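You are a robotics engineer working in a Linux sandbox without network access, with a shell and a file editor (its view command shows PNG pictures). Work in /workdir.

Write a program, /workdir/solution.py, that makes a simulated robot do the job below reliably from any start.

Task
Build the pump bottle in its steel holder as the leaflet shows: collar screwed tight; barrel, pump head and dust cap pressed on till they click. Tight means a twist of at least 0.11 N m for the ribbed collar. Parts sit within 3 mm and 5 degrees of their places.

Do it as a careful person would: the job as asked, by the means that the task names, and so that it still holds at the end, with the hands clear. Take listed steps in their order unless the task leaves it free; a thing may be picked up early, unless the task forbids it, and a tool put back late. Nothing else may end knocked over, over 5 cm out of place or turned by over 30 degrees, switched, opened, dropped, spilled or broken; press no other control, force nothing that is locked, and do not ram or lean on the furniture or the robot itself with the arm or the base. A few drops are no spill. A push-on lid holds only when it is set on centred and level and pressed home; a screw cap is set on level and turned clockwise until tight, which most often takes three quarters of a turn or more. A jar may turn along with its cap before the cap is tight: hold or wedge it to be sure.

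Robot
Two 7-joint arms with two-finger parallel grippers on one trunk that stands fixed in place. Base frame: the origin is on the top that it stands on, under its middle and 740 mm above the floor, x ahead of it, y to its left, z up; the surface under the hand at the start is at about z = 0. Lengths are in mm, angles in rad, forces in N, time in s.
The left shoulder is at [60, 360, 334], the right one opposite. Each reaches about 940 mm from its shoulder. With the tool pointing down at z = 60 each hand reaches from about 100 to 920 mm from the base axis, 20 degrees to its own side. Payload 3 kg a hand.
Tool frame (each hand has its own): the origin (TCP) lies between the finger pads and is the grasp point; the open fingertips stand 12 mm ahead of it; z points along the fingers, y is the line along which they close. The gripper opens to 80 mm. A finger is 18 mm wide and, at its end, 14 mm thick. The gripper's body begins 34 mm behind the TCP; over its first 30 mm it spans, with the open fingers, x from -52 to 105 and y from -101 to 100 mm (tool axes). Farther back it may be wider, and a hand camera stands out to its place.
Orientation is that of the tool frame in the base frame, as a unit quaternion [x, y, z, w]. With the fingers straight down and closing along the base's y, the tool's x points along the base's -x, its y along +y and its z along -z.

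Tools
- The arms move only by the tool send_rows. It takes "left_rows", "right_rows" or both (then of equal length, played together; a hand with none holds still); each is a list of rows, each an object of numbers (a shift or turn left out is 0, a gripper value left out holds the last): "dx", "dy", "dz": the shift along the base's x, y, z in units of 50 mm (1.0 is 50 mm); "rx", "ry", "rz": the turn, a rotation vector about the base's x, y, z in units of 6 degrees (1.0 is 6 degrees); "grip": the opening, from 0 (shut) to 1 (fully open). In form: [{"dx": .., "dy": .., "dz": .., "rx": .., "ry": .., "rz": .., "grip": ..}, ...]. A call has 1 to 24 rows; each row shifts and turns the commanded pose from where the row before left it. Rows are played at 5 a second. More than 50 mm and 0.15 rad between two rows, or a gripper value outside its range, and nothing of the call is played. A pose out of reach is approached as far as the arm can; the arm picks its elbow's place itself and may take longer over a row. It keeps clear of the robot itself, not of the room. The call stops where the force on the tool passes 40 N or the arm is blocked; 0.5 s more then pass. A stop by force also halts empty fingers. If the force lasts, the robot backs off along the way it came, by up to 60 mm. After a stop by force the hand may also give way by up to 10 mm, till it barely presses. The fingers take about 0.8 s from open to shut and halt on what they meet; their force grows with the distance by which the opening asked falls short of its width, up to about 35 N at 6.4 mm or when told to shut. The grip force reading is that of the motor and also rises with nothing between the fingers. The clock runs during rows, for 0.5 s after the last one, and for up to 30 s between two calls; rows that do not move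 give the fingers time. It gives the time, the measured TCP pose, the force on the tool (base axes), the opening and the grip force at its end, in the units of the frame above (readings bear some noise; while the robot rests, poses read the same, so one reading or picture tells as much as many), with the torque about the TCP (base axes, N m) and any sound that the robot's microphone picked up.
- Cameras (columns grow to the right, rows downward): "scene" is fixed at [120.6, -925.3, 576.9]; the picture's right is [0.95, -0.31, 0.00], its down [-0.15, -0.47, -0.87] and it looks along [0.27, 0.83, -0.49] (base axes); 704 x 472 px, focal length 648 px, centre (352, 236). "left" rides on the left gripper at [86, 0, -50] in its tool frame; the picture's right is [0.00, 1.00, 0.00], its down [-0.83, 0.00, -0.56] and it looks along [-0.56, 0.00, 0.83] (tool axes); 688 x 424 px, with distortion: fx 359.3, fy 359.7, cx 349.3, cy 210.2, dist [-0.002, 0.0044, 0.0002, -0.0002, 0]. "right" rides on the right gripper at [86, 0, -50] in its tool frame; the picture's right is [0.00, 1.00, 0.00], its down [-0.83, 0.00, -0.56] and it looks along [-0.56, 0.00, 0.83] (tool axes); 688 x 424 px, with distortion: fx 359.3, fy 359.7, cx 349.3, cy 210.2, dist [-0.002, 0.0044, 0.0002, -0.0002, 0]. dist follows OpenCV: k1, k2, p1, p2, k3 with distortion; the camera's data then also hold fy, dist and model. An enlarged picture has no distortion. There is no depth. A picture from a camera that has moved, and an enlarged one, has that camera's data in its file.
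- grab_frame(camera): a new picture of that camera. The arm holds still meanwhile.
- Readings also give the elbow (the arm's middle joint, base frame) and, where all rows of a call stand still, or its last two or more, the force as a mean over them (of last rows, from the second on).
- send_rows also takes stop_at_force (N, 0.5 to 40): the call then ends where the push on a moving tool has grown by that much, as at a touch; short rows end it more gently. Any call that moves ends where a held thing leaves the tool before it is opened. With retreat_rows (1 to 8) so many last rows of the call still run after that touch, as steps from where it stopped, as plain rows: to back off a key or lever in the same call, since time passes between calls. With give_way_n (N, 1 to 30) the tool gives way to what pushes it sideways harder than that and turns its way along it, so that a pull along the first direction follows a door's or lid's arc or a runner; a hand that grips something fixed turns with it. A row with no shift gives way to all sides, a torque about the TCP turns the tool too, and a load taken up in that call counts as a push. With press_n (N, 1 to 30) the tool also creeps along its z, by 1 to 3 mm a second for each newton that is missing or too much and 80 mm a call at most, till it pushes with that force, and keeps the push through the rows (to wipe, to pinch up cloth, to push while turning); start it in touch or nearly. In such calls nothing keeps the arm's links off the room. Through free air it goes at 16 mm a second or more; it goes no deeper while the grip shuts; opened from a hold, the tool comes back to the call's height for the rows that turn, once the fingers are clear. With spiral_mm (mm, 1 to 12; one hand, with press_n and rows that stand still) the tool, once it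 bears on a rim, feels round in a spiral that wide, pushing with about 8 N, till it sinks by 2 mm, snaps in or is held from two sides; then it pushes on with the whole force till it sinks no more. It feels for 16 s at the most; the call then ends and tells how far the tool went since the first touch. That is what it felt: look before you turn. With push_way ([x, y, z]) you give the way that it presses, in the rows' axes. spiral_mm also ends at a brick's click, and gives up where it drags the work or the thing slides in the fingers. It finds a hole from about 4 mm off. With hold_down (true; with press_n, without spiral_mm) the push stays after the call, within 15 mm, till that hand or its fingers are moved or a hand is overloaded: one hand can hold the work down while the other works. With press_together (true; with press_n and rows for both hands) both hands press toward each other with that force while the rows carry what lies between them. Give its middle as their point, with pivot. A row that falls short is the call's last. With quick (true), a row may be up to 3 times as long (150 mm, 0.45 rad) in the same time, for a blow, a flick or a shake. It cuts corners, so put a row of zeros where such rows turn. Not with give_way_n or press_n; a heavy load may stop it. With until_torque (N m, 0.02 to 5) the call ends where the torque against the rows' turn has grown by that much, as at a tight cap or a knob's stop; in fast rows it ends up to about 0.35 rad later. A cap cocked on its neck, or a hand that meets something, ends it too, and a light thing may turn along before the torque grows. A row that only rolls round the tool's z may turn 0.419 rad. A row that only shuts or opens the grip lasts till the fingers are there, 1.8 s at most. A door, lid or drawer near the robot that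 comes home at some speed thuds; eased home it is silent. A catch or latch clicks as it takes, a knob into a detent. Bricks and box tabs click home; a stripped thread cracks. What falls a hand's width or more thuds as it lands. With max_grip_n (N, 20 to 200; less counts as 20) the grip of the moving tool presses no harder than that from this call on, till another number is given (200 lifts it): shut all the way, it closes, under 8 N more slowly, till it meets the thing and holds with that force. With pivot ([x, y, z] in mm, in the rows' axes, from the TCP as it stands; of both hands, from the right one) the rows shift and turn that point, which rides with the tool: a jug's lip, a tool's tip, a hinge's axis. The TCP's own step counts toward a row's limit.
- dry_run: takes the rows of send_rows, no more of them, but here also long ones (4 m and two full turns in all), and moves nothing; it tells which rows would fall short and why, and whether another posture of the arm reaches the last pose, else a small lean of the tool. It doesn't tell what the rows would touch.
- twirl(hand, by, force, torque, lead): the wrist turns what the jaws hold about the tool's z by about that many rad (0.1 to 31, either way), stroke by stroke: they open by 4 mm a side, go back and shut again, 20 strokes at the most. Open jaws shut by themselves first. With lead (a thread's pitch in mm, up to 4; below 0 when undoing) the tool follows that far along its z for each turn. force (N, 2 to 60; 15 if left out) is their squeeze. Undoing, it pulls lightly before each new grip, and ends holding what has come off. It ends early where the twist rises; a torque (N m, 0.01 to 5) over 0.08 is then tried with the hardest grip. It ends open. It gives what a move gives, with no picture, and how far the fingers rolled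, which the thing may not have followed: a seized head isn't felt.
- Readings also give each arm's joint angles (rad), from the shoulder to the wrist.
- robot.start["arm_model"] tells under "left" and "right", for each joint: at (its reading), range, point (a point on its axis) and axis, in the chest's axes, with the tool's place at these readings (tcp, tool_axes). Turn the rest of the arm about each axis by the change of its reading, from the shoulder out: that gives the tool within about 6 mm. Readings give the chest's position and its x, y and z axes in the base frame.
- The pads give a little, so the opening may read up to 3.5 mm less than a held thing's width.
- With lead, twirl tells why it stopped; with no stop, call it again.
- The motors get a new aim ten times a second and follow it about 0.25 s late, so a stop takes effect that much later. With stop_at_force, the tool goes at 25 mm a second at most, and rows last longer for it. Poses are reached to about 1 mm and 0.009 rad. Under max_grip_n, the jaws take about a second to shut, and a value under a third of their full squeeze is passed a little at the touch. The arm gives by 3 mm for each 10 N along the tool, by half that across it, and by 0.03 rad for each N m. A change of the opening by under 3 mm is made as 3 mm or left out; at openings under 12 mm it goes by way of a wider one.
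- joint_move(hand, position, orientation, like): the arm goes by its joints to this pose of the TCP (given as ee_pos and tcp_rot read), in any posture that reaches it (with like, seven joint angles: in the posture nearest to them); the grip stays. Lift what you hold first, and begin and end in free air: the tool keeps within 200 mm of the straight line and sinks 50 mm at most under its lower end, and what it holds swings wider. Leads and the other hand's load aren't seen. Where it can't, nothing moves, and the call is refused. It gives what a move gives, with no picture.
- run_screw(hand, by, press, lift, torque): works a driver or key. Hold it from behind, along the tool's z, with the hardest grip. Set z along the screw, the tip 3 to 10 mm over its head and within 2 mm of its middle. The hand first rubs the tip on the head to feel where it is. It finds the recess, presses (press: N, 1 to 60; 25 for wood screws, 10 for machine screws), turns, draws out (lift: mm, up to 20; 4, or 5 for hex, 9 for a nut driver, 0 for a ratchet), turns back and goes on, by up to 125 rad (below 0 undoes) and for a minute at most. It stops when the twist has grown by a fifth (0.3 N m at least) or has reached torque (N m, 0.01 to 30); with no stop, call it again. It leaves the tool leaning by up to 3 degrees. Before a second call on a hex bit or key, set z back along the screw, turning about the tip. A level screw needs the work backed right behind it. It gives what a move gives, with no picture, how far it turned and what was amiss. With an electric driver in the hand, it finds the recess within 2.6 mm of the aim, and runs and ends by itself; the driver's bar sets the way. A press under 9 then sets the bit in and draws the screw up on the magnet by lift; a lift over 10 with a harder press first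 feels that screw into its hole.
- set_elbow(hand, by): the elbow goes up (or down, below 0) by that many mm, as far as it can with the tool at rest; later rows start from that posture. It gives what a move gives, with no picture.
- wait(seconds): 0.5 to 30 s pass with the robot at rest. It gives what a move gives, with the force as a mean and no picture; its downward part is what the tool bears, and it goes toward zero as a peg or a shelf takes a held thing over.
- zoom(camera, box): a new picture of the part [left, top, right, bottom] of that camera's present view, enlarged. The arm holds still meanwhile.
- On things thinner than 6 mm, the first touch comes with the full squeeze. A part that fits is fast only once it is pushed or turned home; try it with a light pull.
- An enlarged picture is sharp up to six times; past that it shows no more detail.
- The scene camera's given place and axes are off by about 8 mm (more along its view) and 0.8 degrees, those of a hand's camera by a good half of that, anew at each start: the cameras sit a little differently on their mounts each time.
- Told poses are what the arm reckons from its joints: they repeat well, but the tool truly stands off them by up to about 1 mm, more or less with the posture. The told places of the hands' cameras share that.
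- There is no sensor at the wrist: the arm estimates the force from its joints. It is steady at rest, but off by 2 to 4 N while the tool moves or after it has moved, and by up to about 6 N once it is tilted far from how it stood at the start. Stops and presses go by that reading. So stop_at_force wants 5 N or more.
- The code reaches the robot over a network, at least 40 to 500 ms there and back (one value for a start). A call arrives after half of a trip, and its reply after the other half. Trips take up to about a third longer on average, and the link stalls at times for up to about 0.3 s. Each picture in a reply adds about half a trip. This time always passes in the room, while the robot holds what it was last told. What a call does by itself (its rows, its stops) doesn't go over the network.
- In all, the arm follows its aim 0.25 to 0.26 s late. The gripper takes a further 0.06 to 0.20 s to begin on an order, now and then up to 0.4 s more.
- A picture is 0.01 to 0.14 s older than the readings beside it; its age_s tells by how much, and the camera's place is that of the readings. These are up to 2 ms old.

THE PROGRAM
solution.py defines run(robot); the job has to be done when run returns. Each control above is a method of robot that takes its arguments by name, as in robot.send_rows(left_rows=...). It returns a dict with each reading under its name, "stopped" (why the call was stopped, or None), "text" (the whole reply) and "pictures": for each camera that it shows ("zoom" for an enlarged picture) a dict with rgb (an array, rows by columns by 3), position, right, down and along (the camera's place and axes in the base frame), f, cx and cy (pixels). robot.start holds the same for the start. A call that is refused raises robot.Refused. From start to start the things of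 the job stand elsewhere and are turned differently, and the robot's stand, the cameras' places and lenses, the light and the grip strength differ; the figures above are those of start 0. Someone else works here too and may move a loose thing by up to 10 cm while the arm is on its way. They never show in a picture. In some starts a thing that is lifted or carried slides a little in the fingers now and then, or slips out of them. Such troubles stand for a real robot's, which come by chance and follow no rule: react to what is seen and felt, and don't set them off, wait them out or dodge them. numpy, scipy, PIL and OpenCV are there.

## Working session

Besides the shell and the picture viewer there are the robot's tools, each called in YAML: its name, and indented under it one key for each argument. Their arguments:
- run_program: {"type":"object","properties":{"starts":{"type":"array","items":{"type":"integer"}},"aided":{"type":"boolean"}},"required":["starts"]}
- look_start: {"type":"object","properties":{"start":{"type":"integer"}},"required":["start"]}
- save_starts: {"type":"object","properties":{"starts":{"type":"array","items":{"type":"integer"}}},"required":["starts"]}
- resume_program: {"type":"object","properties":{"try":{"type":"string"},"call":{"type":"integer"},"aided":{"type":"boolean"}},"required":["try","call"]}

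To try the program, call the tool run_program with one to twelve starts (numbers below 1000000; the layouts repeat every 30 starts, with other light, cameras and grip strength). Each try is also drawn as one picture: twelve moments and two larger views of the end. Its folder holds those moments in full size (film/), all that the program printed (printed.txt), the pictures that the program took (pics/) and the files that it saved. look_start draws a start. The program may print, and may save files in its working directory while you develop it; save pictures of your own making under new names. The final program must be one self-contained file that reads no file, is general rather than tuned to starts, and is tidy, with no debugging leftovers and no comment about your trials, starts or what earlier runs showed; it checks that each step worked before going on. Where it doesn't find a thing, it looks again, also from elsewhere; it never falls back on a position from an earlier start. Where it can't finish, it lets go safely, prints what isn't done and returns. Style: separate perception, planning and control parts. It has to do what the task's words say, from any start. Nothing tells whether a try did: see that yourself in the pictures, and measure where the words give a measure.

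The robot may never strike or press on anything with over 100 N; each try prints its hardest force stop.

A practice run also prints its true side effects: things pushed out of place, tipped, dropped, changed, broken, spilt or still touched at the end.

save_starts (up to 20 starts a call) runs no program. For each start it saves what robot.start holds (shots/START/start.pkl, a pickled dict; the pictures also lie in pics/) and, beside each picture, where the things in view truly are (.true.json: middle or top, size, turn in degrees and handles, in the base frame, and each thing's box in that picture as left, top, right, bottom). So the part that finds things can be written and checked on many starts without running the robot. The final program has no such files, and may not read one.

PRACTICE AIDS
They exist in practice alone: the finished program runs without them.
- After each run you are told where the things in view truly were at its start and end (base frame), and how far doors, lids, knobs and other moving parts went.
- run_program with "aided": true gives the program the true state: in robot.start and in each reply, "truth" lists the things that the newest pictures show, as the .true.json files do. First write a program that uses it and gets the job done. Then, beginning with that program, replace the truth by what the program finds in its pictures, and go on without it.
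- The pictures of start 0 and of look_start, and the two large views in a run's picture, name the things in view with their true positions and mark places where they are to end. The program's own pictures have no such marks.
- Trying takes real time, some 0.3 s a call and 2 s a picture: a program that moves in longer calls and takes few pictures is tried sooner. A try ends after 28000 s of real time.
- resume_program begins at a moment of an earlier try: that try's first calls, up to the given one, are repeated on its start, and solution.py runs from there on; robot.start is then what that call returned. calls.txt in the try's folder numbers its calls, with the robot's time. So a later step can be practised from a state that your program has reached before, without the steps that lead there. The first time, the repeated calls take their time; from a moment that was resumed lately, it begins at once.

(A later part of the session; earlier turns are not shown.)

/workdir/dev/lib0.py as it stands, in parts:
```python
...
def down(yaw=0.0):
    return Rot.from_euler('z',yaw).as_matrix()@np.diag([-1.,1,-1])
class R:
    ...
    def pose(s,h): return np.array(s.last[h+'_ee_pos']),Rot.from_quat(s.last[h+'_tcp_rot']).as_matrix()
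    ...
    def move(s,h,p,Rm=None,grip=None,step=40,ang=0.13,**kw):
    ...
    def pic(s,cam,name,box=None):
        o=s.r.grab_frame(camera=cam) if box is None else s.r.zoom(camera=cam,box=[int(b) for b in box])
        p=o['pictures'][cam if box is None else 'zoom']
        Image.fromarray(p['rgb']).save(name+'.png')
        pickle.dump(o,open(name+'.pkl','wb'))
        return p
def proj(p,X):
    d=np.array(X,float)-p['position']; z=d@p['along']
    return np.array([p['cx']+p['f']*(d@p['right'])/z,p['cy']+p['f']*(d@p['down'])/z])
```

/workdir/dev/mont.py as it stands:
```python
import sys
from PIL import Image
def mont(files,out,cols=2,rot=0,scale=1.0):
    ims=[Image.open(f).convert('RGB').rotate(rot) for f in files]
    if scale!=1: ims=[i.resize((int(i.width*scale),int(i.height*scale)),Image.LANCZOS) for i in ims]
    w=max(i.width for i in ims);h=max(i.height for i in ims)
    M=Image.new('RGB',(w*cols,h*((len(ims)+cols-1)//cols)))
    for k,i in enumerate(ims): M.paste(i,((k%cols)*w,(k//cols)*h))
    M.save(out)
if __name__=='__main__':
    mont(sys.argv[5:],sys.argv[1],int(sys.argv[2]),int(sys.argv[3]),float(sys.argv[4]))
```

run_program:
  starts: [22]
  aided: true

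```text
start 22: the program ran to its end; ended at 67 s after 52 calls; force stops 0; side effects: none; picture: runs/006_start22/film.png
truly, at the start (base frame, mm): steel bottle holder middle [247.0, -120.0, 18.0], turned -90.0 degrees; bottle foot middle [227.0, 64.0, 24.0], turned 114.0 degrees; piston middle [162.0, -91.0, 16.0], turned 65.0 degrees; pump middle [279.0, -45.0, 32.0], turned -55.0 degrees; frosted barrel middle [337.0, 30.0, 54.0], turned -90.0 degrees; ribbed collar middle [214.0, -208.0, 21.0], turned 121.0 degrees; pump head middle [337.0, -33.0, 22.0], turned 131.0 degrees; dust cap middle [270.0, -318.0, 27.0], turned -117.0 degrees; pump bottle leaflet middle [529.0, -120.0, 133.0], turned -90.0 degrees; pump kit board middle [287.0, -120.0, 12.0], turned -90.0 degrees
truly, at the end (base frame, mm): steel bottle holder middle [247.0, -120.0, 18.0], turned -90.0 degrees; bottle foot middle [227.0, 64.0, 24.0], turned 114.0 degrees; piston middle [162.0, -91.0, 16.0], turned 65.0 degrees; pump middle [279.0, -45.0, 32.0], turned -55.0 degrees; frosted barrel middle [337.0, 30.0, 54.0], turned -90.0 degrees; ribbed collar middle [214.0, -208.0, 21.0], turned 121.0 degrees; pump head middle [337.0, -33.0, 22.0], turned 131.0 degrees; dust cap middle [270.0, -318.0, 27.0], turned -117.0 degrees
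0 [0.05 0.4  0.48] [ 85.58   0.36 -49.77] [-56.35  -0.08  82.6 ] [0.717, -0.051, 0.428, 2.119, 0.358, 1.243, 0.997]
1 [-0.45 -0.05 -0.22] [ 85.62   0.45 -49.57] [-56.18   0.13  82.73] [0.73, 0.009, 0.445, 2.026, 0.133, 1.431, 0.351]
2 [ 0.8  -0.45 -0.42] [ 86.1    0.19 -49.61] [-56.25  -0.03  82.68] [0.745, 0.012, 0.476, 2.021, -0.126, 1.44, -0.309]
3 [-0.85  0.25  0.28] [ 86.26   0.13 -49.64] [-56.08  -0.01  82.79] [0.752, -0.047, 0.487, 2.114, -0.304, 1.246, -0.995]
4 [ 0.2  -0.8  -0.16] [ 86.54   0.72 -49.56] [-56.35  -0.02  82.61] [0.742, -0.468, 0.319, 2.613, 0.169, 0.983, -0.635]
5 [0.3  0.3  0.14] [ 85.77   0.55 -49.9 ] [-56.09  -0.    82.78] [0.709, -0.532, 0.611, 2.599, 0.34, 1.018, 0.279]
6 [0.33 0.3  0.71] [ 85.8    0.12 -49.42] [-56.35   0.11  82.61] [0.419, -0.159, 0.981, 2.377, 0.185, 0.859, 1.279]
7 [-15.95  38.45  -0.29] [ 85.63   0.06 -49.64] [-56.2   -0.02  82.71] [0.361, 0.066, 1.04, 2.232, -0.075, 0.883, 1.845]
8 [-0.13  0.17 -0.05] [ 85.4   -0.32 -49.79] [-56.29   0.15  82.66] [0.244, -0.131, 0.768, 2.363, 0.796, 0.913, 1.283]
9 [-0.35 -0.1   0.47] [ 85.34   0.19 -50.06] [-56.27   0.13  82.67] [0.265, 0.264, 0.747, 1.963, 0.333, 1.321, 0.892]
10 [0.47 0.13 0.67] [ 85.62   0.68 -49.57] [-56.16   0.08  82.74] [0.543, 0.571, 0.867, 1.318, -0.23, 2.005, 0.365]
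11 [ 0.09 -0.09  0.25] [ 86.3    0.47 -49.74] [-56.23  -0.04  82.7 ] [0.246, 0.017, 0.969, 2.519, -0.016, 0.616, 0.175]
12 [ 0.3   0.1  -0.15] [ 86.15   0.3  -49.38] [-56.26   0.1   82.68] [0.353, 0.101, 0.923, 2.454, -0.145, 0.634, 1.04]
13 [ 0.06  0.15 -0.35] [ 86.22   0.52 -49.7 ] [-56.12  -0.11  82.77] [0.164, 0.054, 0.967, 2.496, -0.066, 0.614, -0.555]
14 [-0.18  1.21  0.41] [ 85.9    0.22 -49.76] [-56.17   0.11  82.73] [0.4, 0.414, 0.834, 2.039, -0.26, 1.183, 0.335]
15 [ 0.04 -0.91 -0.57] [ 86.61   0.23 -49.48] [-56.31  -0.05  82.65] [0.698, -0.332, 0.805, 2.965, 0.716, 0.127, -0.234]
```

```bash
cd /workdir/runs/006_start22; python3 /workdir/dev/mont.py /tmp/a.png 4 0 0.7 v00.png v02.png v03.png v05.png v08.png v09.png v11.png trunk.png
cat > /workdir/dev/ba.py <<'E'
import pickle,numpy as np,cv2,sys,time
from scipy.spatial.transform import Rotation as Rot
from scipy.optimize import least_squares
np.set_printoptions(precision=2,suppress=True,linewidth=200)
V=[]
sift=cv2.SIFT_create(contrastThreshold=0.02,enable_precise_upscale=True)
for k in range(16):
    p=pickle.load(open(f'v{k:02d}.pkl','rb'))['pictures']['left']; st=pickle.load(open(f'v{k:02d}_state.pkl','rb'))
    g=cv2.cvtColor(p['rgb'],cv2.COLOR_RGB2GRAY); kp,de=sift.detectAndCompute(g,None)
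    uv=np.array([q.pt for q in kp])
    Km=np.array([[p['f'],0,p['cx']],[0,p['fy'],p['cy']],[0,0,1]])
    n=cv2.undistortPoints(uv[:,None]+float(sys.argv[1]),Km,np.array(p['dist']))[:,0]
    Rc=np.array([p['right'],p['down'],p['along']]).T; U,_,Vt=np.linalg.svd(Rc); Rc=U@Vt
    V.append(dict(n=np.c_[n,np.ones(len(n))],de=de,Rc=Rc,pc=p['position'],pt=np.array(st['left_ee_pos']),Rt=Rot.from_quat(st['left_tcp_rot']).as_matrix()))
M=[]
bf=cv2.BFMatcher()
for i in range(16):
    for j in range(i):
        m=[(a.queryIdx,a.trainIdx) for a,b in bf.knnMatch(V[i]['de'],V[j]['de'],k=2) if a.distance<0.7*b.distance]
        if not m: continue
        m=np.array(m); a=V[i]['n'][m[:,0]]; b=V[j]['n'][m[:,1]]
        da=a@V[i]['Rc'].T; db=b@V[j]['Rc'].T; t=V[i]['pc']-V[j]['pc']
        nn=np.cross(da,db); gap=(nn@t)/np.linalg.norm(nn,axis=1)
        la=np.einsum('ij,ij->i',np.cross(-t,db),nn)/np.einsum('ij,ij->i',nn,nn); X=V[i]['pc']+da*la[:,None]
        ok=(np.abs(gap)<12)&(la>150)&(la<900)&(X[:,2]>-20)&(X[:,2]<280)&(X[:,0]>150)
        if ok.sum()>3: M.append((i,j,a[ok],b[ok]))
print(sum(len(m[2]) for m in M),'matches',len(M))
def epi(C):
    r=[]
    for i,j,a,b in M:
        da=a@C[i][0].T; db=b@C[j][0].T; t=C[i][1]-C[j][1]
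        e=np.einsum('ij,ij->i',np.cross(t,da),db)
        ga=(np.cross(db,t)@C[i][0])[:,:2]; gb=(np.cross(t,da)@C[j][0])[:,:2]
        r.append(360*e/np.sqrt((ga**2).sum(1)+(gb**2).sum(1)))
    return np.concatenate(r)
Rm=np.mean([v['Rt'].T@v['Rc'] for v in V],0); U,_,Vt=np.linalg.svd(Rm); Rm=U@Vt
pm=np.mean([v['Rt'].T@(v['pc']-v['pt']) for v in V],0); print(pm)
for mode in('cam','tcp'):
    def cams(x):
        C=[]
        for k,v in enumerate(V):
            pc=v['pc'] if mode=='cam' else v['pt']+v['Rc']@Rm.T@pm
            Rc=v['Rc']@Rot.from_rotvec(np.radians(x[3:6])).as_matrix(); pc=pc+v['Rc']@Rm.T@x[:3]
            if len(x)>6:
                y=x[6+6*k:12+6*k]; Rc=Rot.from_rotvec(np.radians(y[3:])).as_matrix()@Rc; pc=pc+y[:3]
            C.append((Rc,pc))
        return C
    s=least_squares(lambda x:epi(cams(x)),np.zeros(6),loss='soft_l1',f_scale=0.3); s=least_squares(lambda x:epi(cams(x)),s.x,loss='cauchy',f_scale=0.3)
    print(mode,s.x,np.median(np.abs(s.fun)))
    s=least_squares(lambda x:np.r_[epi(cams(x)),0.2*x[6:]/np.tile([.5,.5,.5,.1,.1,.1],16)],np.r_[s.x,np.zeros(96)],loss='cauchy',f_scale=0.3,max_nfev=15)
    print(mode,s.x[:6],np.median(np.abs(s.fun[:-96])),s.x[6:].reshape(-1,6).std(0)); 
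    if mode=='cam': print(s.x[6:].reshape(-1,6))
E
time python3 /workdir/dev/ba.py 0.5
```

```text
2767 matches 115
[ 85.93   0.3  -49.66]
cam [ 0.64  2.48 -0.63  0.86  0.43  0.01] 0.2840770703279549
cam [ 0.89  2.34 -0.02  0.8   0.43 -0.31] 0.23927152792723452 [0.19 0.28 0.45 0.05 0.04 0.03]
[[ 0.39 -0.26 -0.08  0.05  0.1  -0.02]
 [ 0.18 -0.35  0.07  0.02  0.02 -0.01]
 [ 0.15  0.5   0.02 -0.06  0.02 -0.05]
 [-0.25 -0.47  0.26  0.03  0.01  0.02]
 [-0.23  0.14  0.1   0.01 -0.02  0.04]
 [ 0.06  0.62 -0.06 -0.05  0.03  0.  ]
 [-0.03 -0.06 -0.8  -0.01 -0.01  0.04]
 [-0.13  0.18 -1.18  0.01 -0.03 -0.02]
 [ 0.17 -0.03 -0.06 -0.    0.08  0.  ]
 [-0.41 -0.09 -0.05 -0.03 -0.01 -0.03]
 [ 0.07 -0.06  0.11 -0.02  0.04 -0.03]
 [-0.14 -0.02 -0.04 -0.02 -0.03 -0.  ]
 [ 0.03  0.01  0.06 -0.04  0.01  0.03]
 [ 0.04 -0.04  1.07  0.11 -0.04  0.01]
 [ 0.06  0.37 -0.05 -0.12 -0.03 -0.04]
 [ 0.   -0.19  0.11 -0.02 -0.01  0.07]]
tcp [ 1.08  2.08 -1.22  0.83  0.45  0.02] 0.2991717237012775
tcp [ 1.29  2.01 -0.99  0.79  0.43 -0.3 ] 0.2368923358890655 [0.19 0.28 0.44 0.05 0.04 0.03]
real	0m16.236s
user	0m20.200s
sys	0m0.240s
```

View /tmp/a.png

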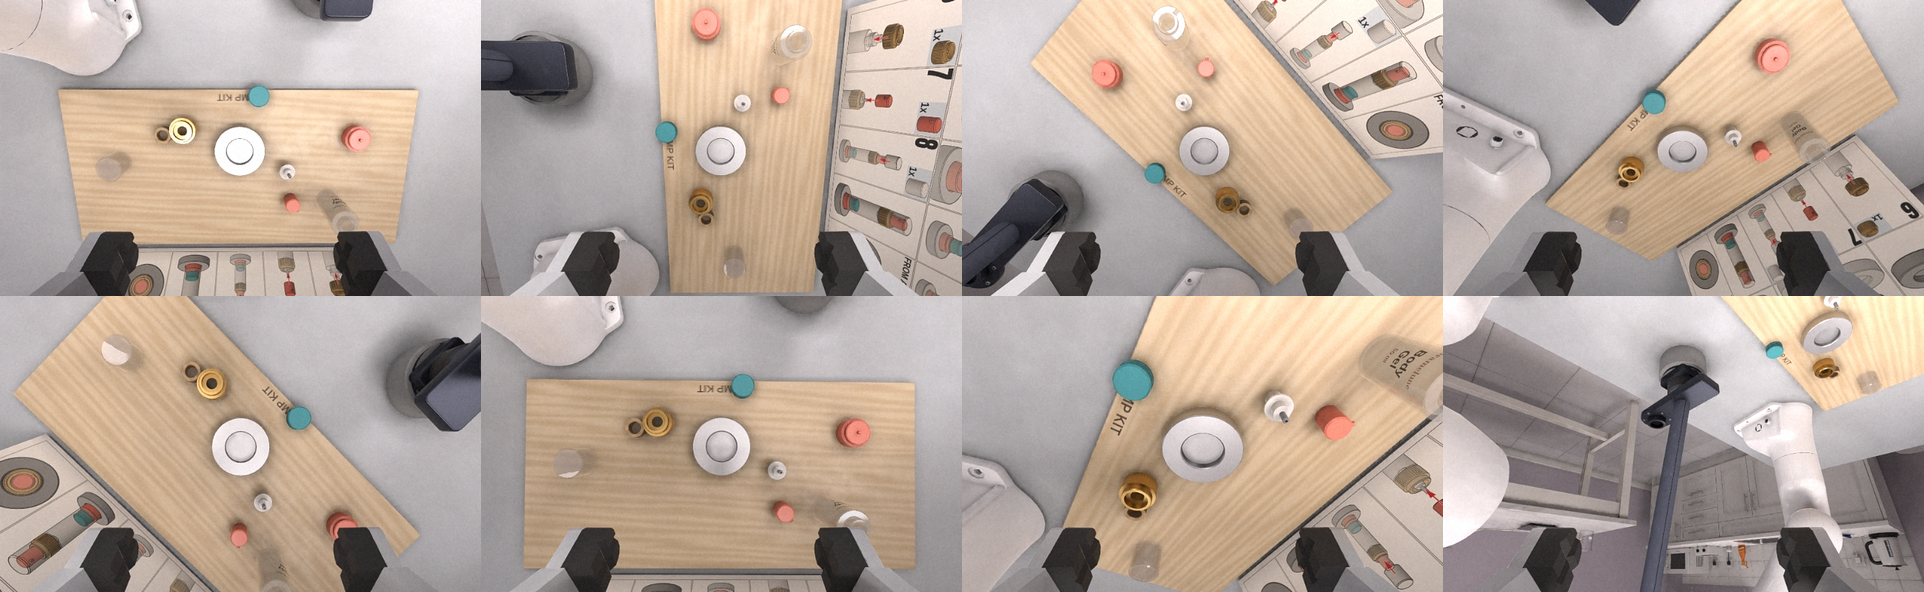

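```bash
cd /workdir; cat >> dev/lib0.py <<'E'
np.set_printoptions(precision=2,suppress=True,linewidth=200)
def ori(yaw,tilt=0):
    return Rot.from_euler('z',np.radians(yaw)).as_matrix()@Rot.from_euler('y',np.radians(tilt)).as_matrix()@down()
def look(c,yaw,tilt,dist):
    Rm=ori(yaw,tilt)
    al=Rm@np.array([-0.5615,0,0.8274]); cam=np.array(c)-al*dist
    return cam-Rm@np.array([86,0,-50.]),Rm
def zoomat(r,h,name,c,half):
    P,Q=r.pose(h); cam=P+Q@np.array([86,0,-50.])
    p=dict(position=cam,right=Q@[0,1,0],down=Q@[-0.8274,0,-0.5615],along=Q@[-0.5615,0,0.8274],f=359.3,cx=349.3,cy=210.2)
    u=proj(p,c); s=half*359.3/((np.array(c)-cam)@p['along'])
    pickle.dump(r.last,open(name+'_state.pkl','wb'))
    return r.pic(h,name,[max(0,u[0]-s*1.6),max(0,u[1]-s),min(688,u[0]+s*1.6),min(424,u[1]+s)])
def grip(r,h,g,**kw):
    r.last=r.r.send_rows(**{h+'_rows':[{'grip':g/80}]},**kw); return r.last
def show(r,tag,h='left'):
    p,Rm=r.pose(h); L=r.last
    print(tag,L['clock'],p,'F',L[h+'_force'],'T',L[h+'_torque'],'op',L[h+'_opening'],L[h+'_grip_force'],L['stopped'],[k+': '+str(v) for k,v in L.items() if not k.startswith(('left','right','chest','clock','stopped','text','pictures','truth'))])
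E
cat dev/lib0.py > solution.py; cat >> solution.py <<'E'
def run(robot):
    r=R(robot)
    T={t['name']:t for t in robot.start['truth']}
    r.move('right',[450,-500,350])
    for n,z,w,yaw in [('bottle foot',32,40,-45),('piston',24,32,-20),('pump',46,14,0),('frosted barrel',78,40,-90),('pump head',34,24,-20),('ribbed collar',24,40,-45),('dust cap',38,40,-45)]:
        c=np.array(T[n]['centre']); nm=n.split()[-1]
        r.move('left',[c[0],c[1],200],ori(yaw),grip=(w+16)/80); 
        r.move('left',[c[0],c[1],z+40]); r.move('left',[c[0],c[1],z],step=15)
        grip(r,'left',0); show(r,n)
        r.move('left',[c[0],c[1],200]); r.move('left',[330,-20,380],ori(0)); show(r,'up')
        zoomat(r,'left',nm+'_hand',[330,-20,380-z+c[2]],55 if nm=='barrel' else 35)
        r.move('left',[330,-20,380],ori(-90))
        tgt=np.array([330,-20,380-z+c[2]])
        for k,(tilt,d) in enumerate([(-56,190),(-85,170)]):
            p,Rm=look(tgt,90,tilt,d); r.move('right',p,Rm)
            zoomat(r,'right',nm+'_%d'%k,tgt,55 if nm=='barrel' else 30)
        r.move('right',[330,-300,380],ori(90,-56))
        r.move('left',[c[0],c[1],200],ori(yaw)); r.move('left',[c[0],c[1],z+10]); r.move('left',[c[0],c[1],z],step=5); show(r,'down')
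        grip(r,'left',w+16); r.move('left',[c[0],c[1],200])
E
```

```text
(no output)
```

run_program:
  starts: [22]
  aided: true

```text
start 22: the program ran to its end; ended at 197 s after 128 calls; force stops 7, the hardest at 93 N; side effects: pump barrel is still touched; picture: runs/007_start22/film.png
truly, at the start (base frame, mm): steel bottle holder middle [247.0, -120.0, 18.0], turned -90.0 degrees; bottle foot middle [227.0, 64.0, 24.0], turned 114.0 degrees; piston middle [162.0, -91.0, 16.0], turned 65.0 degrees; pump middle [279.0, -45.0, 32.0], turned -55.0 degrees; frosted barrel middle [337.0, 30.0, 54.0], turned -90.0 degrees; ribbed collar middle [214.0, -208.0, 21.0], turned 121.0 degrees; pump head middle [337.0, -33.0, 22.0], turned 131.0 degrees; dust cap middle [270.0, -318.0, 27.0], turned -117.0 degrees; pump bottle leaflet middle [529.0, -120.0, 133.0], turned -90.0 degrees; pump kit board middle [287.0, -120.0, 12.0], turned -90.0 degrees
truly, at the end (base frame, mm): steel bottle holder middle [247.0, -118.0, 18.0], turned -90.0 degrees; bottle foot middle [228.0, 64.0, 24.0], turned 114.0 degrees; piston middle [161.0, -91.0, 16.0], turned 65.0 degrees; pump middle [279.0, -45.0, 32.0], turned -56.0 degrees; frosted barrel middle [275.0, -255.0, 219.0], turned -43.0 degrees; ribbed collar middle [252.0, -177.0, 21.0], turned 132.0 degrees; pump head middle [337.0, -33.0, 22.0], turned 140.0 degrees; dust cap middle [270.0, -318.0, 27.0], turned -117.0 degrees; pump kit board middle [287.0, -120.0, 12.0], turned -90.0 degrees; pump bottle leaflet middle [529.0, -120.0, 133.0], turned -90.0 degrees
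rdest at 48 N']
up 124.5 [330.4 -19.7 380.2] F [0.3, -0.5, -1.0] T [0.15, 0.13, 0.13] op 39.8 29.6 None ['stops so far: 1, the hardest at 48 N']
STOP stopped in row 4 (left hand): the force on the tool passed its limit at 92 N (the readings are from after the stop); the commanded pose is now the measured one
STOP stopped in row 4 (left hand): the force on the tool passed its limit at 50 N (the readings are from after the stop); the commanded pose is now the measured one
down 140.5 [338.2 -33.6  77.9] F [-0.9, 1.1, 2.4] T [-0.01, -0.08, 0.16] op 39.8 29.3 stopped in row 4 (left hand): the force on the tool passed its limit at 50 N (the readings are from after the stop); the commanded pose is now the measured one ['stops so far: 3, the hardest at 92 N']
STOP stopped in row 4 (left hand): the force on the tool passed its limit at 93 N (the readings are from after the stop); the commanded pose is now the measured one
STOP stopped in row 3 (left hand): the force on the tool passed its limit at 62 N (the readings are from after the stop); the commanded pose is now the measured one
ribbed collar 149.8 [ 214.3 -210.7   84.5] F [-1.3, 1.8, 9.0] T [0.31, -0.62, 0.11] op 50.0 30.5 None ['stops so far: 5, the hardest at 93 N']
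STOP stopped in row 3 (left hand): the held thing left the tool; the commanded pose is now the measured one
up 153.3 [329.2 -19.8 381.1] F [-0.4, -0.5, -1.2] T [-0.02, -0.05, -0.06] op 39.1 31.0 None ['stops so far: 5, the hardest at 93 N']
STOP stopped in row 5 (left hand): the force on the tool passed its limit at 46 N (the readings are from after the stop); the commanded pose is now the measured one
STOP stopped in row 6 (left hand): the force on the tool passed its limit at 46 N (the readings are from after the stop); the commanded pose is now the measured one
down 169.2 [ 211.7 -217.6   91.3] F [-0.9, 3.0, 1.6] T [-0.12, -0.18, 0.21] op 39.1 31.2 stopped in row 6 (left hand): the force on the tool passed its limit at 46 N (the readings are from after the stop); the commanded pose is now the measured one ['stops so far: 7, the hardest at 93 N']
dust cap 176.7 [ 239.4 -258.5  199.6] F [-2.1, 1.4, 1.7] T [-0.29, -0.14, 0.05] op 39.1 30.6 None ['stops so far: 7, the hardest at 93 N']
up 179.8 [329.8 -19.7 379.9] F [-2.0, 0.5, 0.3] T [-0.16, -0.37, 0.06] op 39.1 30.9 None ['stops so far: 7, the hardest at 93 N']
down 194.8 [ 284.8 -253.3  242.5] F [-0.3, 13.3, 7.4] T [-2.16, 0.07, 0.01] op 39.1 30.4 None ['stops so far: 7, the hardest at 93 N']
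```

```bash
cd /workdir; cd $(ls -d runs/* | tail -1); cat printed.txt | cut -c1-250; python3 /workdir/dev/mont.py /tmp/a.png 3 180 1 {foot,piston,pump,barrel}_{0,1,hand}.png;  python3 /workdir/dev/mont.py /tmp/b.png 3 180 1 {head,collar,cap}_{0,1,hand}.png
```

```text
bottle foot 8.8 [227.   64.5  30.9] F [-0.3, 0.8, -1.7] T [-0.14, -0.15, 0.23] op 38.8 31.4 None []
up 12.6 [330.2 -20.1 380.6] F [-2.2, 0.6, -1.2] T [-0.18, -0.3, 0.14] op 38.8 31.1 None []
down 28.5 [227.3  64.3  32.6] F [-1.7, -1.2, -0.5] T [0.13, -0.13, 0.18] op 38.8 31.0 None []
piston 37.5 [162.6 -91.5  24.2] F [-0.7, -1.1, 1.9] T [0.01, -0.03, 0.11] op 31.3 30.9 None []
up 41.4 [330.2 -20.3 379.3] F [-1.3, 0.5, 0.5] T [-0.23, 0.04, 0.06] op 31.3 31.7 None []
down 56.4 [162.  -91.8  24.2] F [-1.8, -0.1, -0.1] T [0.08, -0.05, 0.1] op 31.3 30.4 None []
pump 64.5 [279.7 -44.9  46.3] F [-2.6, 0.0, 0.2] T [-0.07, -0.34, 0.13] op 12.6 30.0 None []
up 67.7 [329.7 -19.6 381.1] F [-1.3, 0.9, -2.0] T [-0.22, -0.06, 0.14] op 12.6 31.0 None []
down 83.3 [279.5 -45.1  46.1] F [-1.6, 0.1, 1.2] T [0.04, -0.19, 0.09] op 12.6 30.5 None []
frosted barrel 93.6 [336.7  30.5  77.5] F [0.2, -1.0, -1.0] T [0.08, 0.03, 0.17] op 39.8 31.1 None []
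up 98.5 [329.8 -20.6 379.5] F [0.0, 0.5, -0.1] T [-0.02, 0.0, 0.04] op 39.8 31.2 None []
down 112.1 [336.3  30.1  77.9] F [0.2, 0.6, 2.2] T [-0.06, 0.1, 0.18] op 39.8 30.8 None []
STOP stopped in row 2 (left hand): the force on the tool passed its limit at 48 N (the readings are from after the stop); the commanded pose is now the measured one
pump head 121.4 [338.5 -34.5  77.8] F [-0.8, 1.4, -0.2] T [-0.19, -0.09, 0.01] op 39.8 29.6 None ['stops so far: 1, the hardest at 48 N']
up 124.5 [330.4 -19.7 380.2] F [0.3, -0.5, -1.0] T [0.15, 0.13, 0.13] op 39.8 29.6 None ['stops so far: 1, the hardest at 48 N']
STOP stopped in row 4 (left hand): the force on the tool passed its limit at 92 N (the readings are from after the stop); the commanded pose is now the measured one
STOP stopped in row 4 (left hand): the force on the tool passed its limit at 50 N (the readings are from after the stop); the commanded pose is now the measured one
down 140.5 [338.2 -33.6  77.9] F [-0.9, 1.1, 2.4] T [-0.01, -0.08, 0.16] op 39.8 29.3 stopped in row 4 (left hand): the force on the tool passed its limit at 50 N (the readings are from after the stop); the commanded pose is now the measured one ['st
STOP stopped in row 4 (left hand): the force on the tool passed its limit at 93 N (the readings are from after the stop); the commanded pose is now the measured one
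STOP stopped in row 3 (left hand): the force on the tool passed its limit at 62 N (the readings are from after the stop); the commanded pose is now the measured one
ribbed collar 149.8 [ 214.3 -210.7   84.5] F [-1.3, 1.8, 9.0] T [0.31, -0.62, 0.11] op 50.0 30.5 None ['stops so far: 5, the hardest at 93 N']
STOP stopped in row 3 (left hand): the held thing left the tool; the commanded pose is now the measured one
up 153.3 [329.2 -19.8 381.1] F [-0.4, -0.5, -1.2] T [-0.02, -0.05, -0.06] op 39.1 31.0 None ['stops so far: 5, the hardest at 93 N']
STOP stopped in row 5 (left hand): the force on the tool passed its limit at 46 N (the readings are from after the stop); the commanded pose is now the measured one
STOP stopped in row 6 (left hand): the force on the tool passed its limit at 46 N (the readings are from after the stop); the commanded pose is now the measured one
down 169.2 [ 211.7 -217.6   91.3] F [-0.9, 3.0, 1.6] T [-0.12, -0.18, 0.21] op 39.1 31.2 stopped in row 6 (left hand): the force on the tool passed its limit at 46 N (the readings are from after the stop); the commanded pose is now the measured one [
dust cap 176.7 [ 239.4 -258.5  199.6] F [-2.1, 1.4, 1.7] T [-0.29, -0.14, 0.05] op 39.1 30.6 None ['stops so far: 7, the hardest at 93 N']
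up 179.8 [329.8 -19.7 379.9] F [-2.0, 0.5, 0.3] T [-0.16, -0.37, 0.06] op 39.1 30.9 None ['stops so far: 7, the hardest at 93 N']
down 194.8 [ 284.8 -253.3  242.5] F [-0.3, 13.3, 7.4] T [-2.16, 0.07, 0.01] op 39.1 30.4 None ['stops so far: 7, the hardest at 93 N']
```

```bash
cd /workdir/runs/007_start22; sed -n 66,84p calls.txt; ls film
```

```text
66 105.8 s send_rows
67 105.9 s zoom
68 107.8 s send_rows
69 109.5 s send_rows
70 110.8 s send_rows
71 112.1 s send_rows
72 113.1 s send_rows
73 114.6 s send_rows
74 117.4 s send_rows
75 119.5 s send_rows
76 120.5 s send_rows
77 121.4 s send_rows
78 122.8 s send_rows
79 124.5 s send_rows
80 124.7 s zoom
81 128.2 s send_rows
82 130.0 s send_rows
83 130.2 s zoom
84 131.9 s send_rows
00_0s.png
01_20s.png
02_31s.png
03_51s.png
04_68s.png
05_81s.png
06_98s.png
07_110s.png
08_132s.png
09_157s.png
10_175s.png
11_197s.png
```

View /workdir/runs/007_start22/film.png

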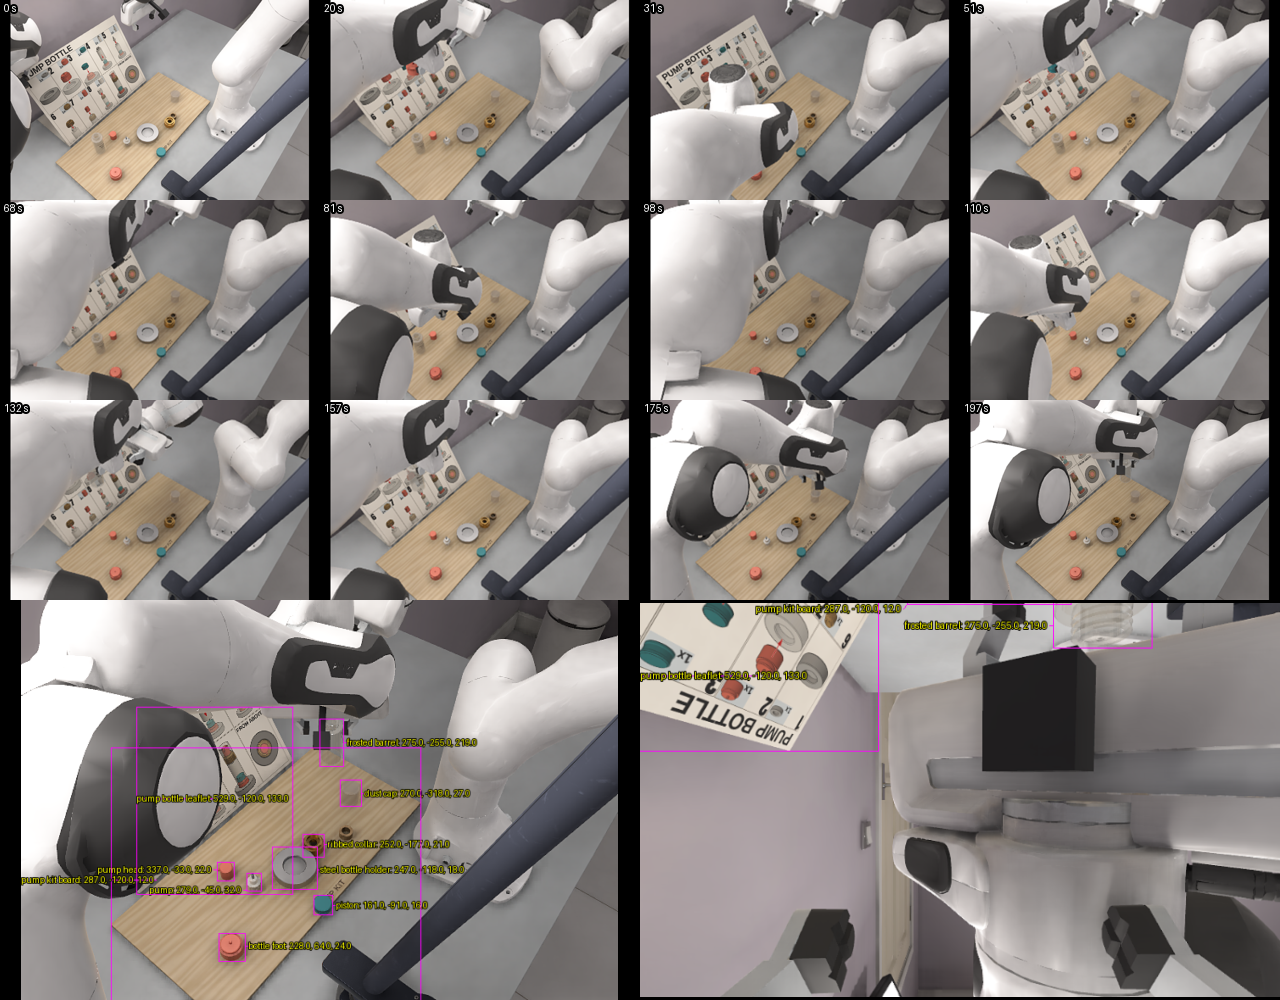

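View /tmp/a.png

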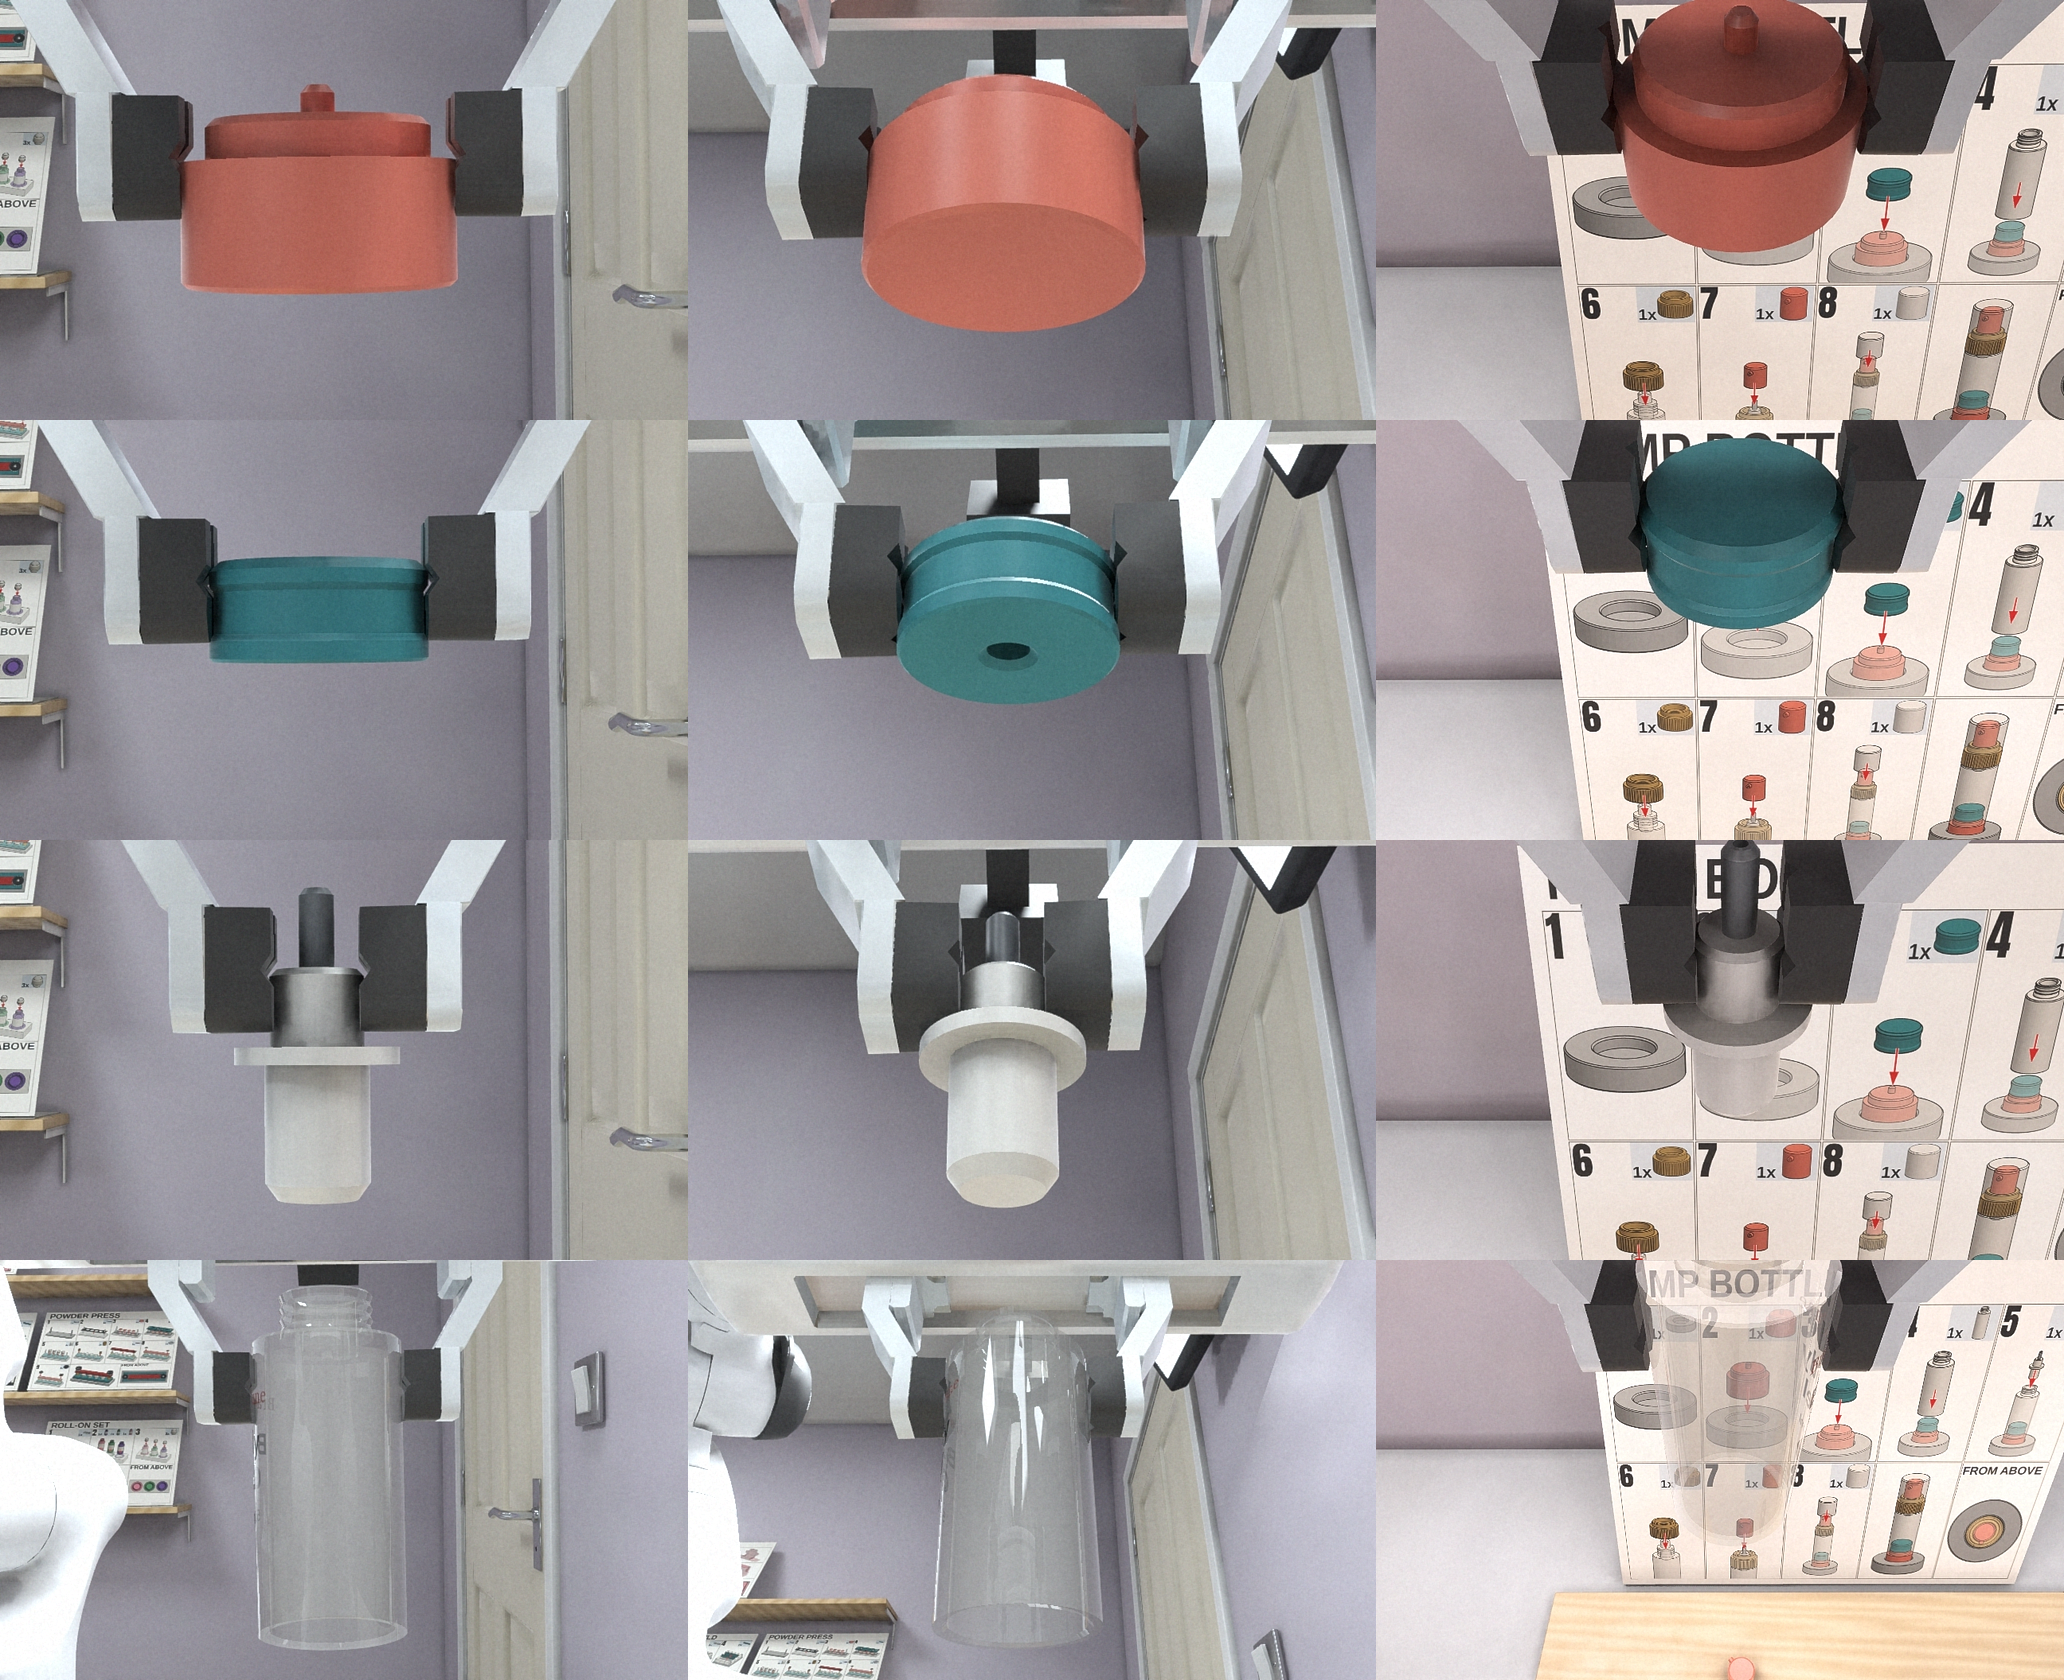

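```bash
cd /workdir; cat dev/lib0.py > solution.py; cat >> solution.py <<'E'
def run(robot):
    r=R(robot)
    show(r,'start')
    grip(r,'left',56); show(r,'open'); print(r.last['text'])
    P,Q=r.pose('left')
    zoomat(r,'left','a',P+[0,0,-10],55)
    r.move('left',P+[0,0,30]); show(r,'up30')
    zoomat(r,'left','b',P+[0,0,10],55)
    r.move('left',P+[0,0,122]); show(r,'up')
    zoomat(r,'left','c',P+[0,0,100],55)
    print([t for t in r.last['truth'] if 'barrel' in t['name']])
E
```

```text
(no output)
```

resume_program:
  try: "007_start22"
  call: 71
  aided: true

```text
start 22: the program ran to its end; ended at 116 s after 6 calls; force stops 0; side effects: pump barrel is still touched; picture: runs/008_start22/film.png
truly, at the start (base frame, mm): steel bottle holder middle [247.0, -120.0, 18.0], turned -90.0 degrees; bottle foot middle [227.0, 64.0, 24.0], turned 114.0 degrees; piston middle [162.0, -91.0, 16.0], turned 65.0 degrees; pump middle [279.0, -45.0, 32.0], turned -55.0 degrees; frosted barrel middle [337.0, 30.0, 54.0], turned -90.0 degrees; ribbed collar middle [214.0, -208.0, 21.0], turned 121.0 degrees; pump head middle [337.0, -33.0, 22.0], turned 131.0 degrees; dust cap middle [270.0, -318.0, 27.0], turned -117.0 degrees; pump bottle leaflet middle [529.0, -120.0, 133.0], turned -90.0 degrees; pump kit board middle [287.0, -120.0, 12.0], turned -90.0 degrees
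truly, at the end (base frame, mm): steel bottle holder middle [247.0, -120.0, 18.0], turned -90.0 degrees; bottle foot middle [228.0, 64.0, 24.0], turned 114.0 degrees; piston middle [161.0, -91.0, 16.0], turned 65.0 degrees; pump middle [279.0, -45.0, 32.0], turned -56.0 degrees; frosted barrel middle [329.0, 30.0, 177.0], turned -90.0 degrees; ribbed collar middle [214.0, -208.0, 21.0], turned 121.0 degrees; pump head middle [337.0, -33.0, 22.0], turned 131.0 degrees; dust cap middle [270.0, -318.0, 27.0], turned -117.0 degrees; pump kit board middle [287.0, -120.0, 12.0], turned -90.0 degrees; pump bottle leaflet middle [529.0, -120.0, 133.0], turned -90.0 degrees
 [60.0, 360.0, 0.0], [72.6, 354.8, 315.7], [146.6, 318.6, 312.2], [467.3, 161.2, 148.9], [467.3, 161.2, 148.9], [546.3, 122.3, 41.9]], 'axis': [[0.0, 0.0, -1.0], [0.3825, 0.924, 0.0], [-0.0399, 0.0165, -0.9991], [0.4395, 0.8983, -0.0027], [-0.7195, 0.3538, 0.5976], [0.4411, 0.8975, -0.0003], [-0.0004, 0.0006, 1.0]], 'slides': [False, False, False, False, False, False, False], 'tcp': [546.4, 122.3, -58.1], 'tool_axes': [[-1.0, -0.0001, -0.0004], [-0.0001, 1.0, -0.0006], [0.0004, -0.0006, -1.0]]}, 'right': {'at': [-0.06702, -0.31433, 0.02862, 2.60613, 0.01187, 0.84945, -0.04677], 'range': [[-2.86234, 2.86234], [-1.72788, 1.72788], [-2.86234, 2.86234], [0.10472, 3.03687], [-2.86234, 2.86234], [-0.57596, 3.12414], [-3.64774, 2.07694]], 'point': [[60.0, -360.0, 0.0], [60.0, -360.0, 0.0], [-37.5, -353.5, 300.5], [40.9, -356.4, 326.0], [383.5, -371.7, 134.5], [383.5, -371.7, 134.5], [471.4, -375.9, 27.5]], 'axis': [[0.0, 0.0, 1.0], [0.067, 0.9978, 0.0], [-0.3085, 0.0207, 0.951], [0.0398, 0.9992, -0.0089], [0.7503, -0.0357, -0.6602], [0.0475, 0.9989, 0.0], [0.0003, 0.0, -1.0]], 'slides': [False, False, False, False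, False, False, False], 'tcp': [471.4, -375.9, -72.5], 'tool_axes': [[-1.0, 0.0007, -0.0003], [0.0007, 1.0, 0.0], [0.0003, 0.0, -1.0]]}}"]
open 113.1 [336.   30.3  77.8] F [0.6, 0.9, 1.6] T [-0.03, 0.08, 0.18] op 55.8 0.1 None []
clock: 113.1
left_ee_pos: [336.0, 30.3, 77.8]
left_tcp_rot: [0.707, 0.707, 0.0, 0.0]
left_force: [0.6, 0.9, 1.6]
left_mean force: [0.56, 0.74, 1.71]
left_torque: [-0.03, 0.08, 0.18]
left_opening: 55.8
left_grip_force: 0.1
left_joint angles: [0.312, 0.248, 0.492, 2.609, -0.363, 0.333, -0.433]
left_elbow: [189.0, 277.1, 623.0]
right_ee_pos: [329.8, -299.7, 379.3]
right_tcp_rot: [-0.623, 0.624, 0.335, 0.332]
right_force: [0.5, -2.1, 0.6]
right_mean force: [0.46, -2.19, 0.47]
right_torque: [0.17, 0.0, 0.0]
right_opening: 79.9
right_grip_force: 0.1
right_joint angles: [0.389, -1.058, -0.668, 2.857, 0.433, 1.25, -1.696]
right_elbow: [-146.0, -500.0, 545.1]
left joints allow a turn about the tool's z of: [3.665, -3.491]
chest position: [-0.1, -0.1, 334.0]
chest axes: [[1.0, 0.0, 0.0], [0.0, 1.0, 0.0], [0.0, 0.0, 1.0]]
up30 114.4 [336.1  30.4 106.9] F [1.0, -0.6, 0.0] T [-0.1, 0.1, 0.04] op 55.8 0.0 None []
up 116.1 [336.   30.1 200.8] F [0.3, 0.1, 0.7] T [-0.09, 0.09, 0.07] op 55.8 0.0 None []
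[{'name': 'frosted barrel', 'centre': [329.0, 30.0, 177.0], 'size': [40.0, 40.0, 90.0], 'yaw': -90.0, 'tilt': 1, 'foot_top_z': [132.0, 223.0]}]
```

```bash
cd /workdir; cd $(ls -d runs/* | tail -1); cat printed.txt | cut -c1-250; python3 /workdir/dev/mont.py /tmp/a.png 3 180 1 a.png b.png c.png
```

```text
start 112.1 [336.   30.2  77.9] F [0.2, 0.6, 2.2] T [-0.06, 0.1, 0.18] op 39.8 31.2 None ["arm_model: {'left': {'at': [0.39252, 0.04311, 0.06266, 2.16822, -0.00297, 0.92974, 0.45693], 'range': [[-2.86234, 2.86234], [-1.72788, 1.72788], [-2.86234, 2.8
open 113.1 [336.   30.3  77.8] F [0.6, 0.9, 1.6] T [-0.03, 0.08, 0.18] op 55.8 0.1 None []
clock: 113.1
left_ee_pos: [336.0, 30.3, 77.8]
left_tcp_rot: [0.707, 0.707, 0.0, 0.0]
left_force: [0.6, 0.9, 1.6]
left_mean force: [0.56, 0.74, 1.71]
left_torque: [-0.03, 0.08, 0.18]
left_opening: 55.8
left_grip_force: 0.1
left_joint angles: [0.312, 0.248, 0.492, 2.609, -0.363, 0.333, -0.433]
left_elbow: [189.0, 277.1, 623.0]
right_ee_pos: [329.8, -299.7, 379.3]
right_tcp_rot: [-0.623, 0.624, 0.335, 0.332]
right_force: [0.5, -2.1, 0.6]
right_mean force: [0.46, -2.19, 0.47]
right_torque: [0.17, 0.0, 0.0]
right_opening: 79.9
right_grip_force: 0.1
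right_joint angles: [0.389, -1.058, -0.668, 2.857, 0.433, 1.25, -1.696]
right_elbow: [-146.0, -500.0, 545.1]
left joints allow a turn about the tool's z of: [3.665, -3.491]
chest position: [-0.1, -0.1, 334.0]
chest axes: [[1.0, 0.0, 0.0], [0.0, 1.0, 0.0], [0.0, 0.0, 1.0]]
up30 114.4 [336.1  30.4 106.9] F [1.0, -0.6, 0.0] T [-0.1, 0.1, 0.04] op 55.8 0.0 None []
up 116.1 [336.   30.1 200.8] F [0.3, 0.1, 0.7] T [-0.09, 0.09, 0.07] op 55.8 0.0 None []
[{'name': 'frosted barrel', 'centre': [329.0, 30.0, 177.0], 'size': [40.0, 40.0, 90.0], 'yaw': -90.0, 'tilt': 1, 'foot_top_z': [132.0, 223.0]}]
```

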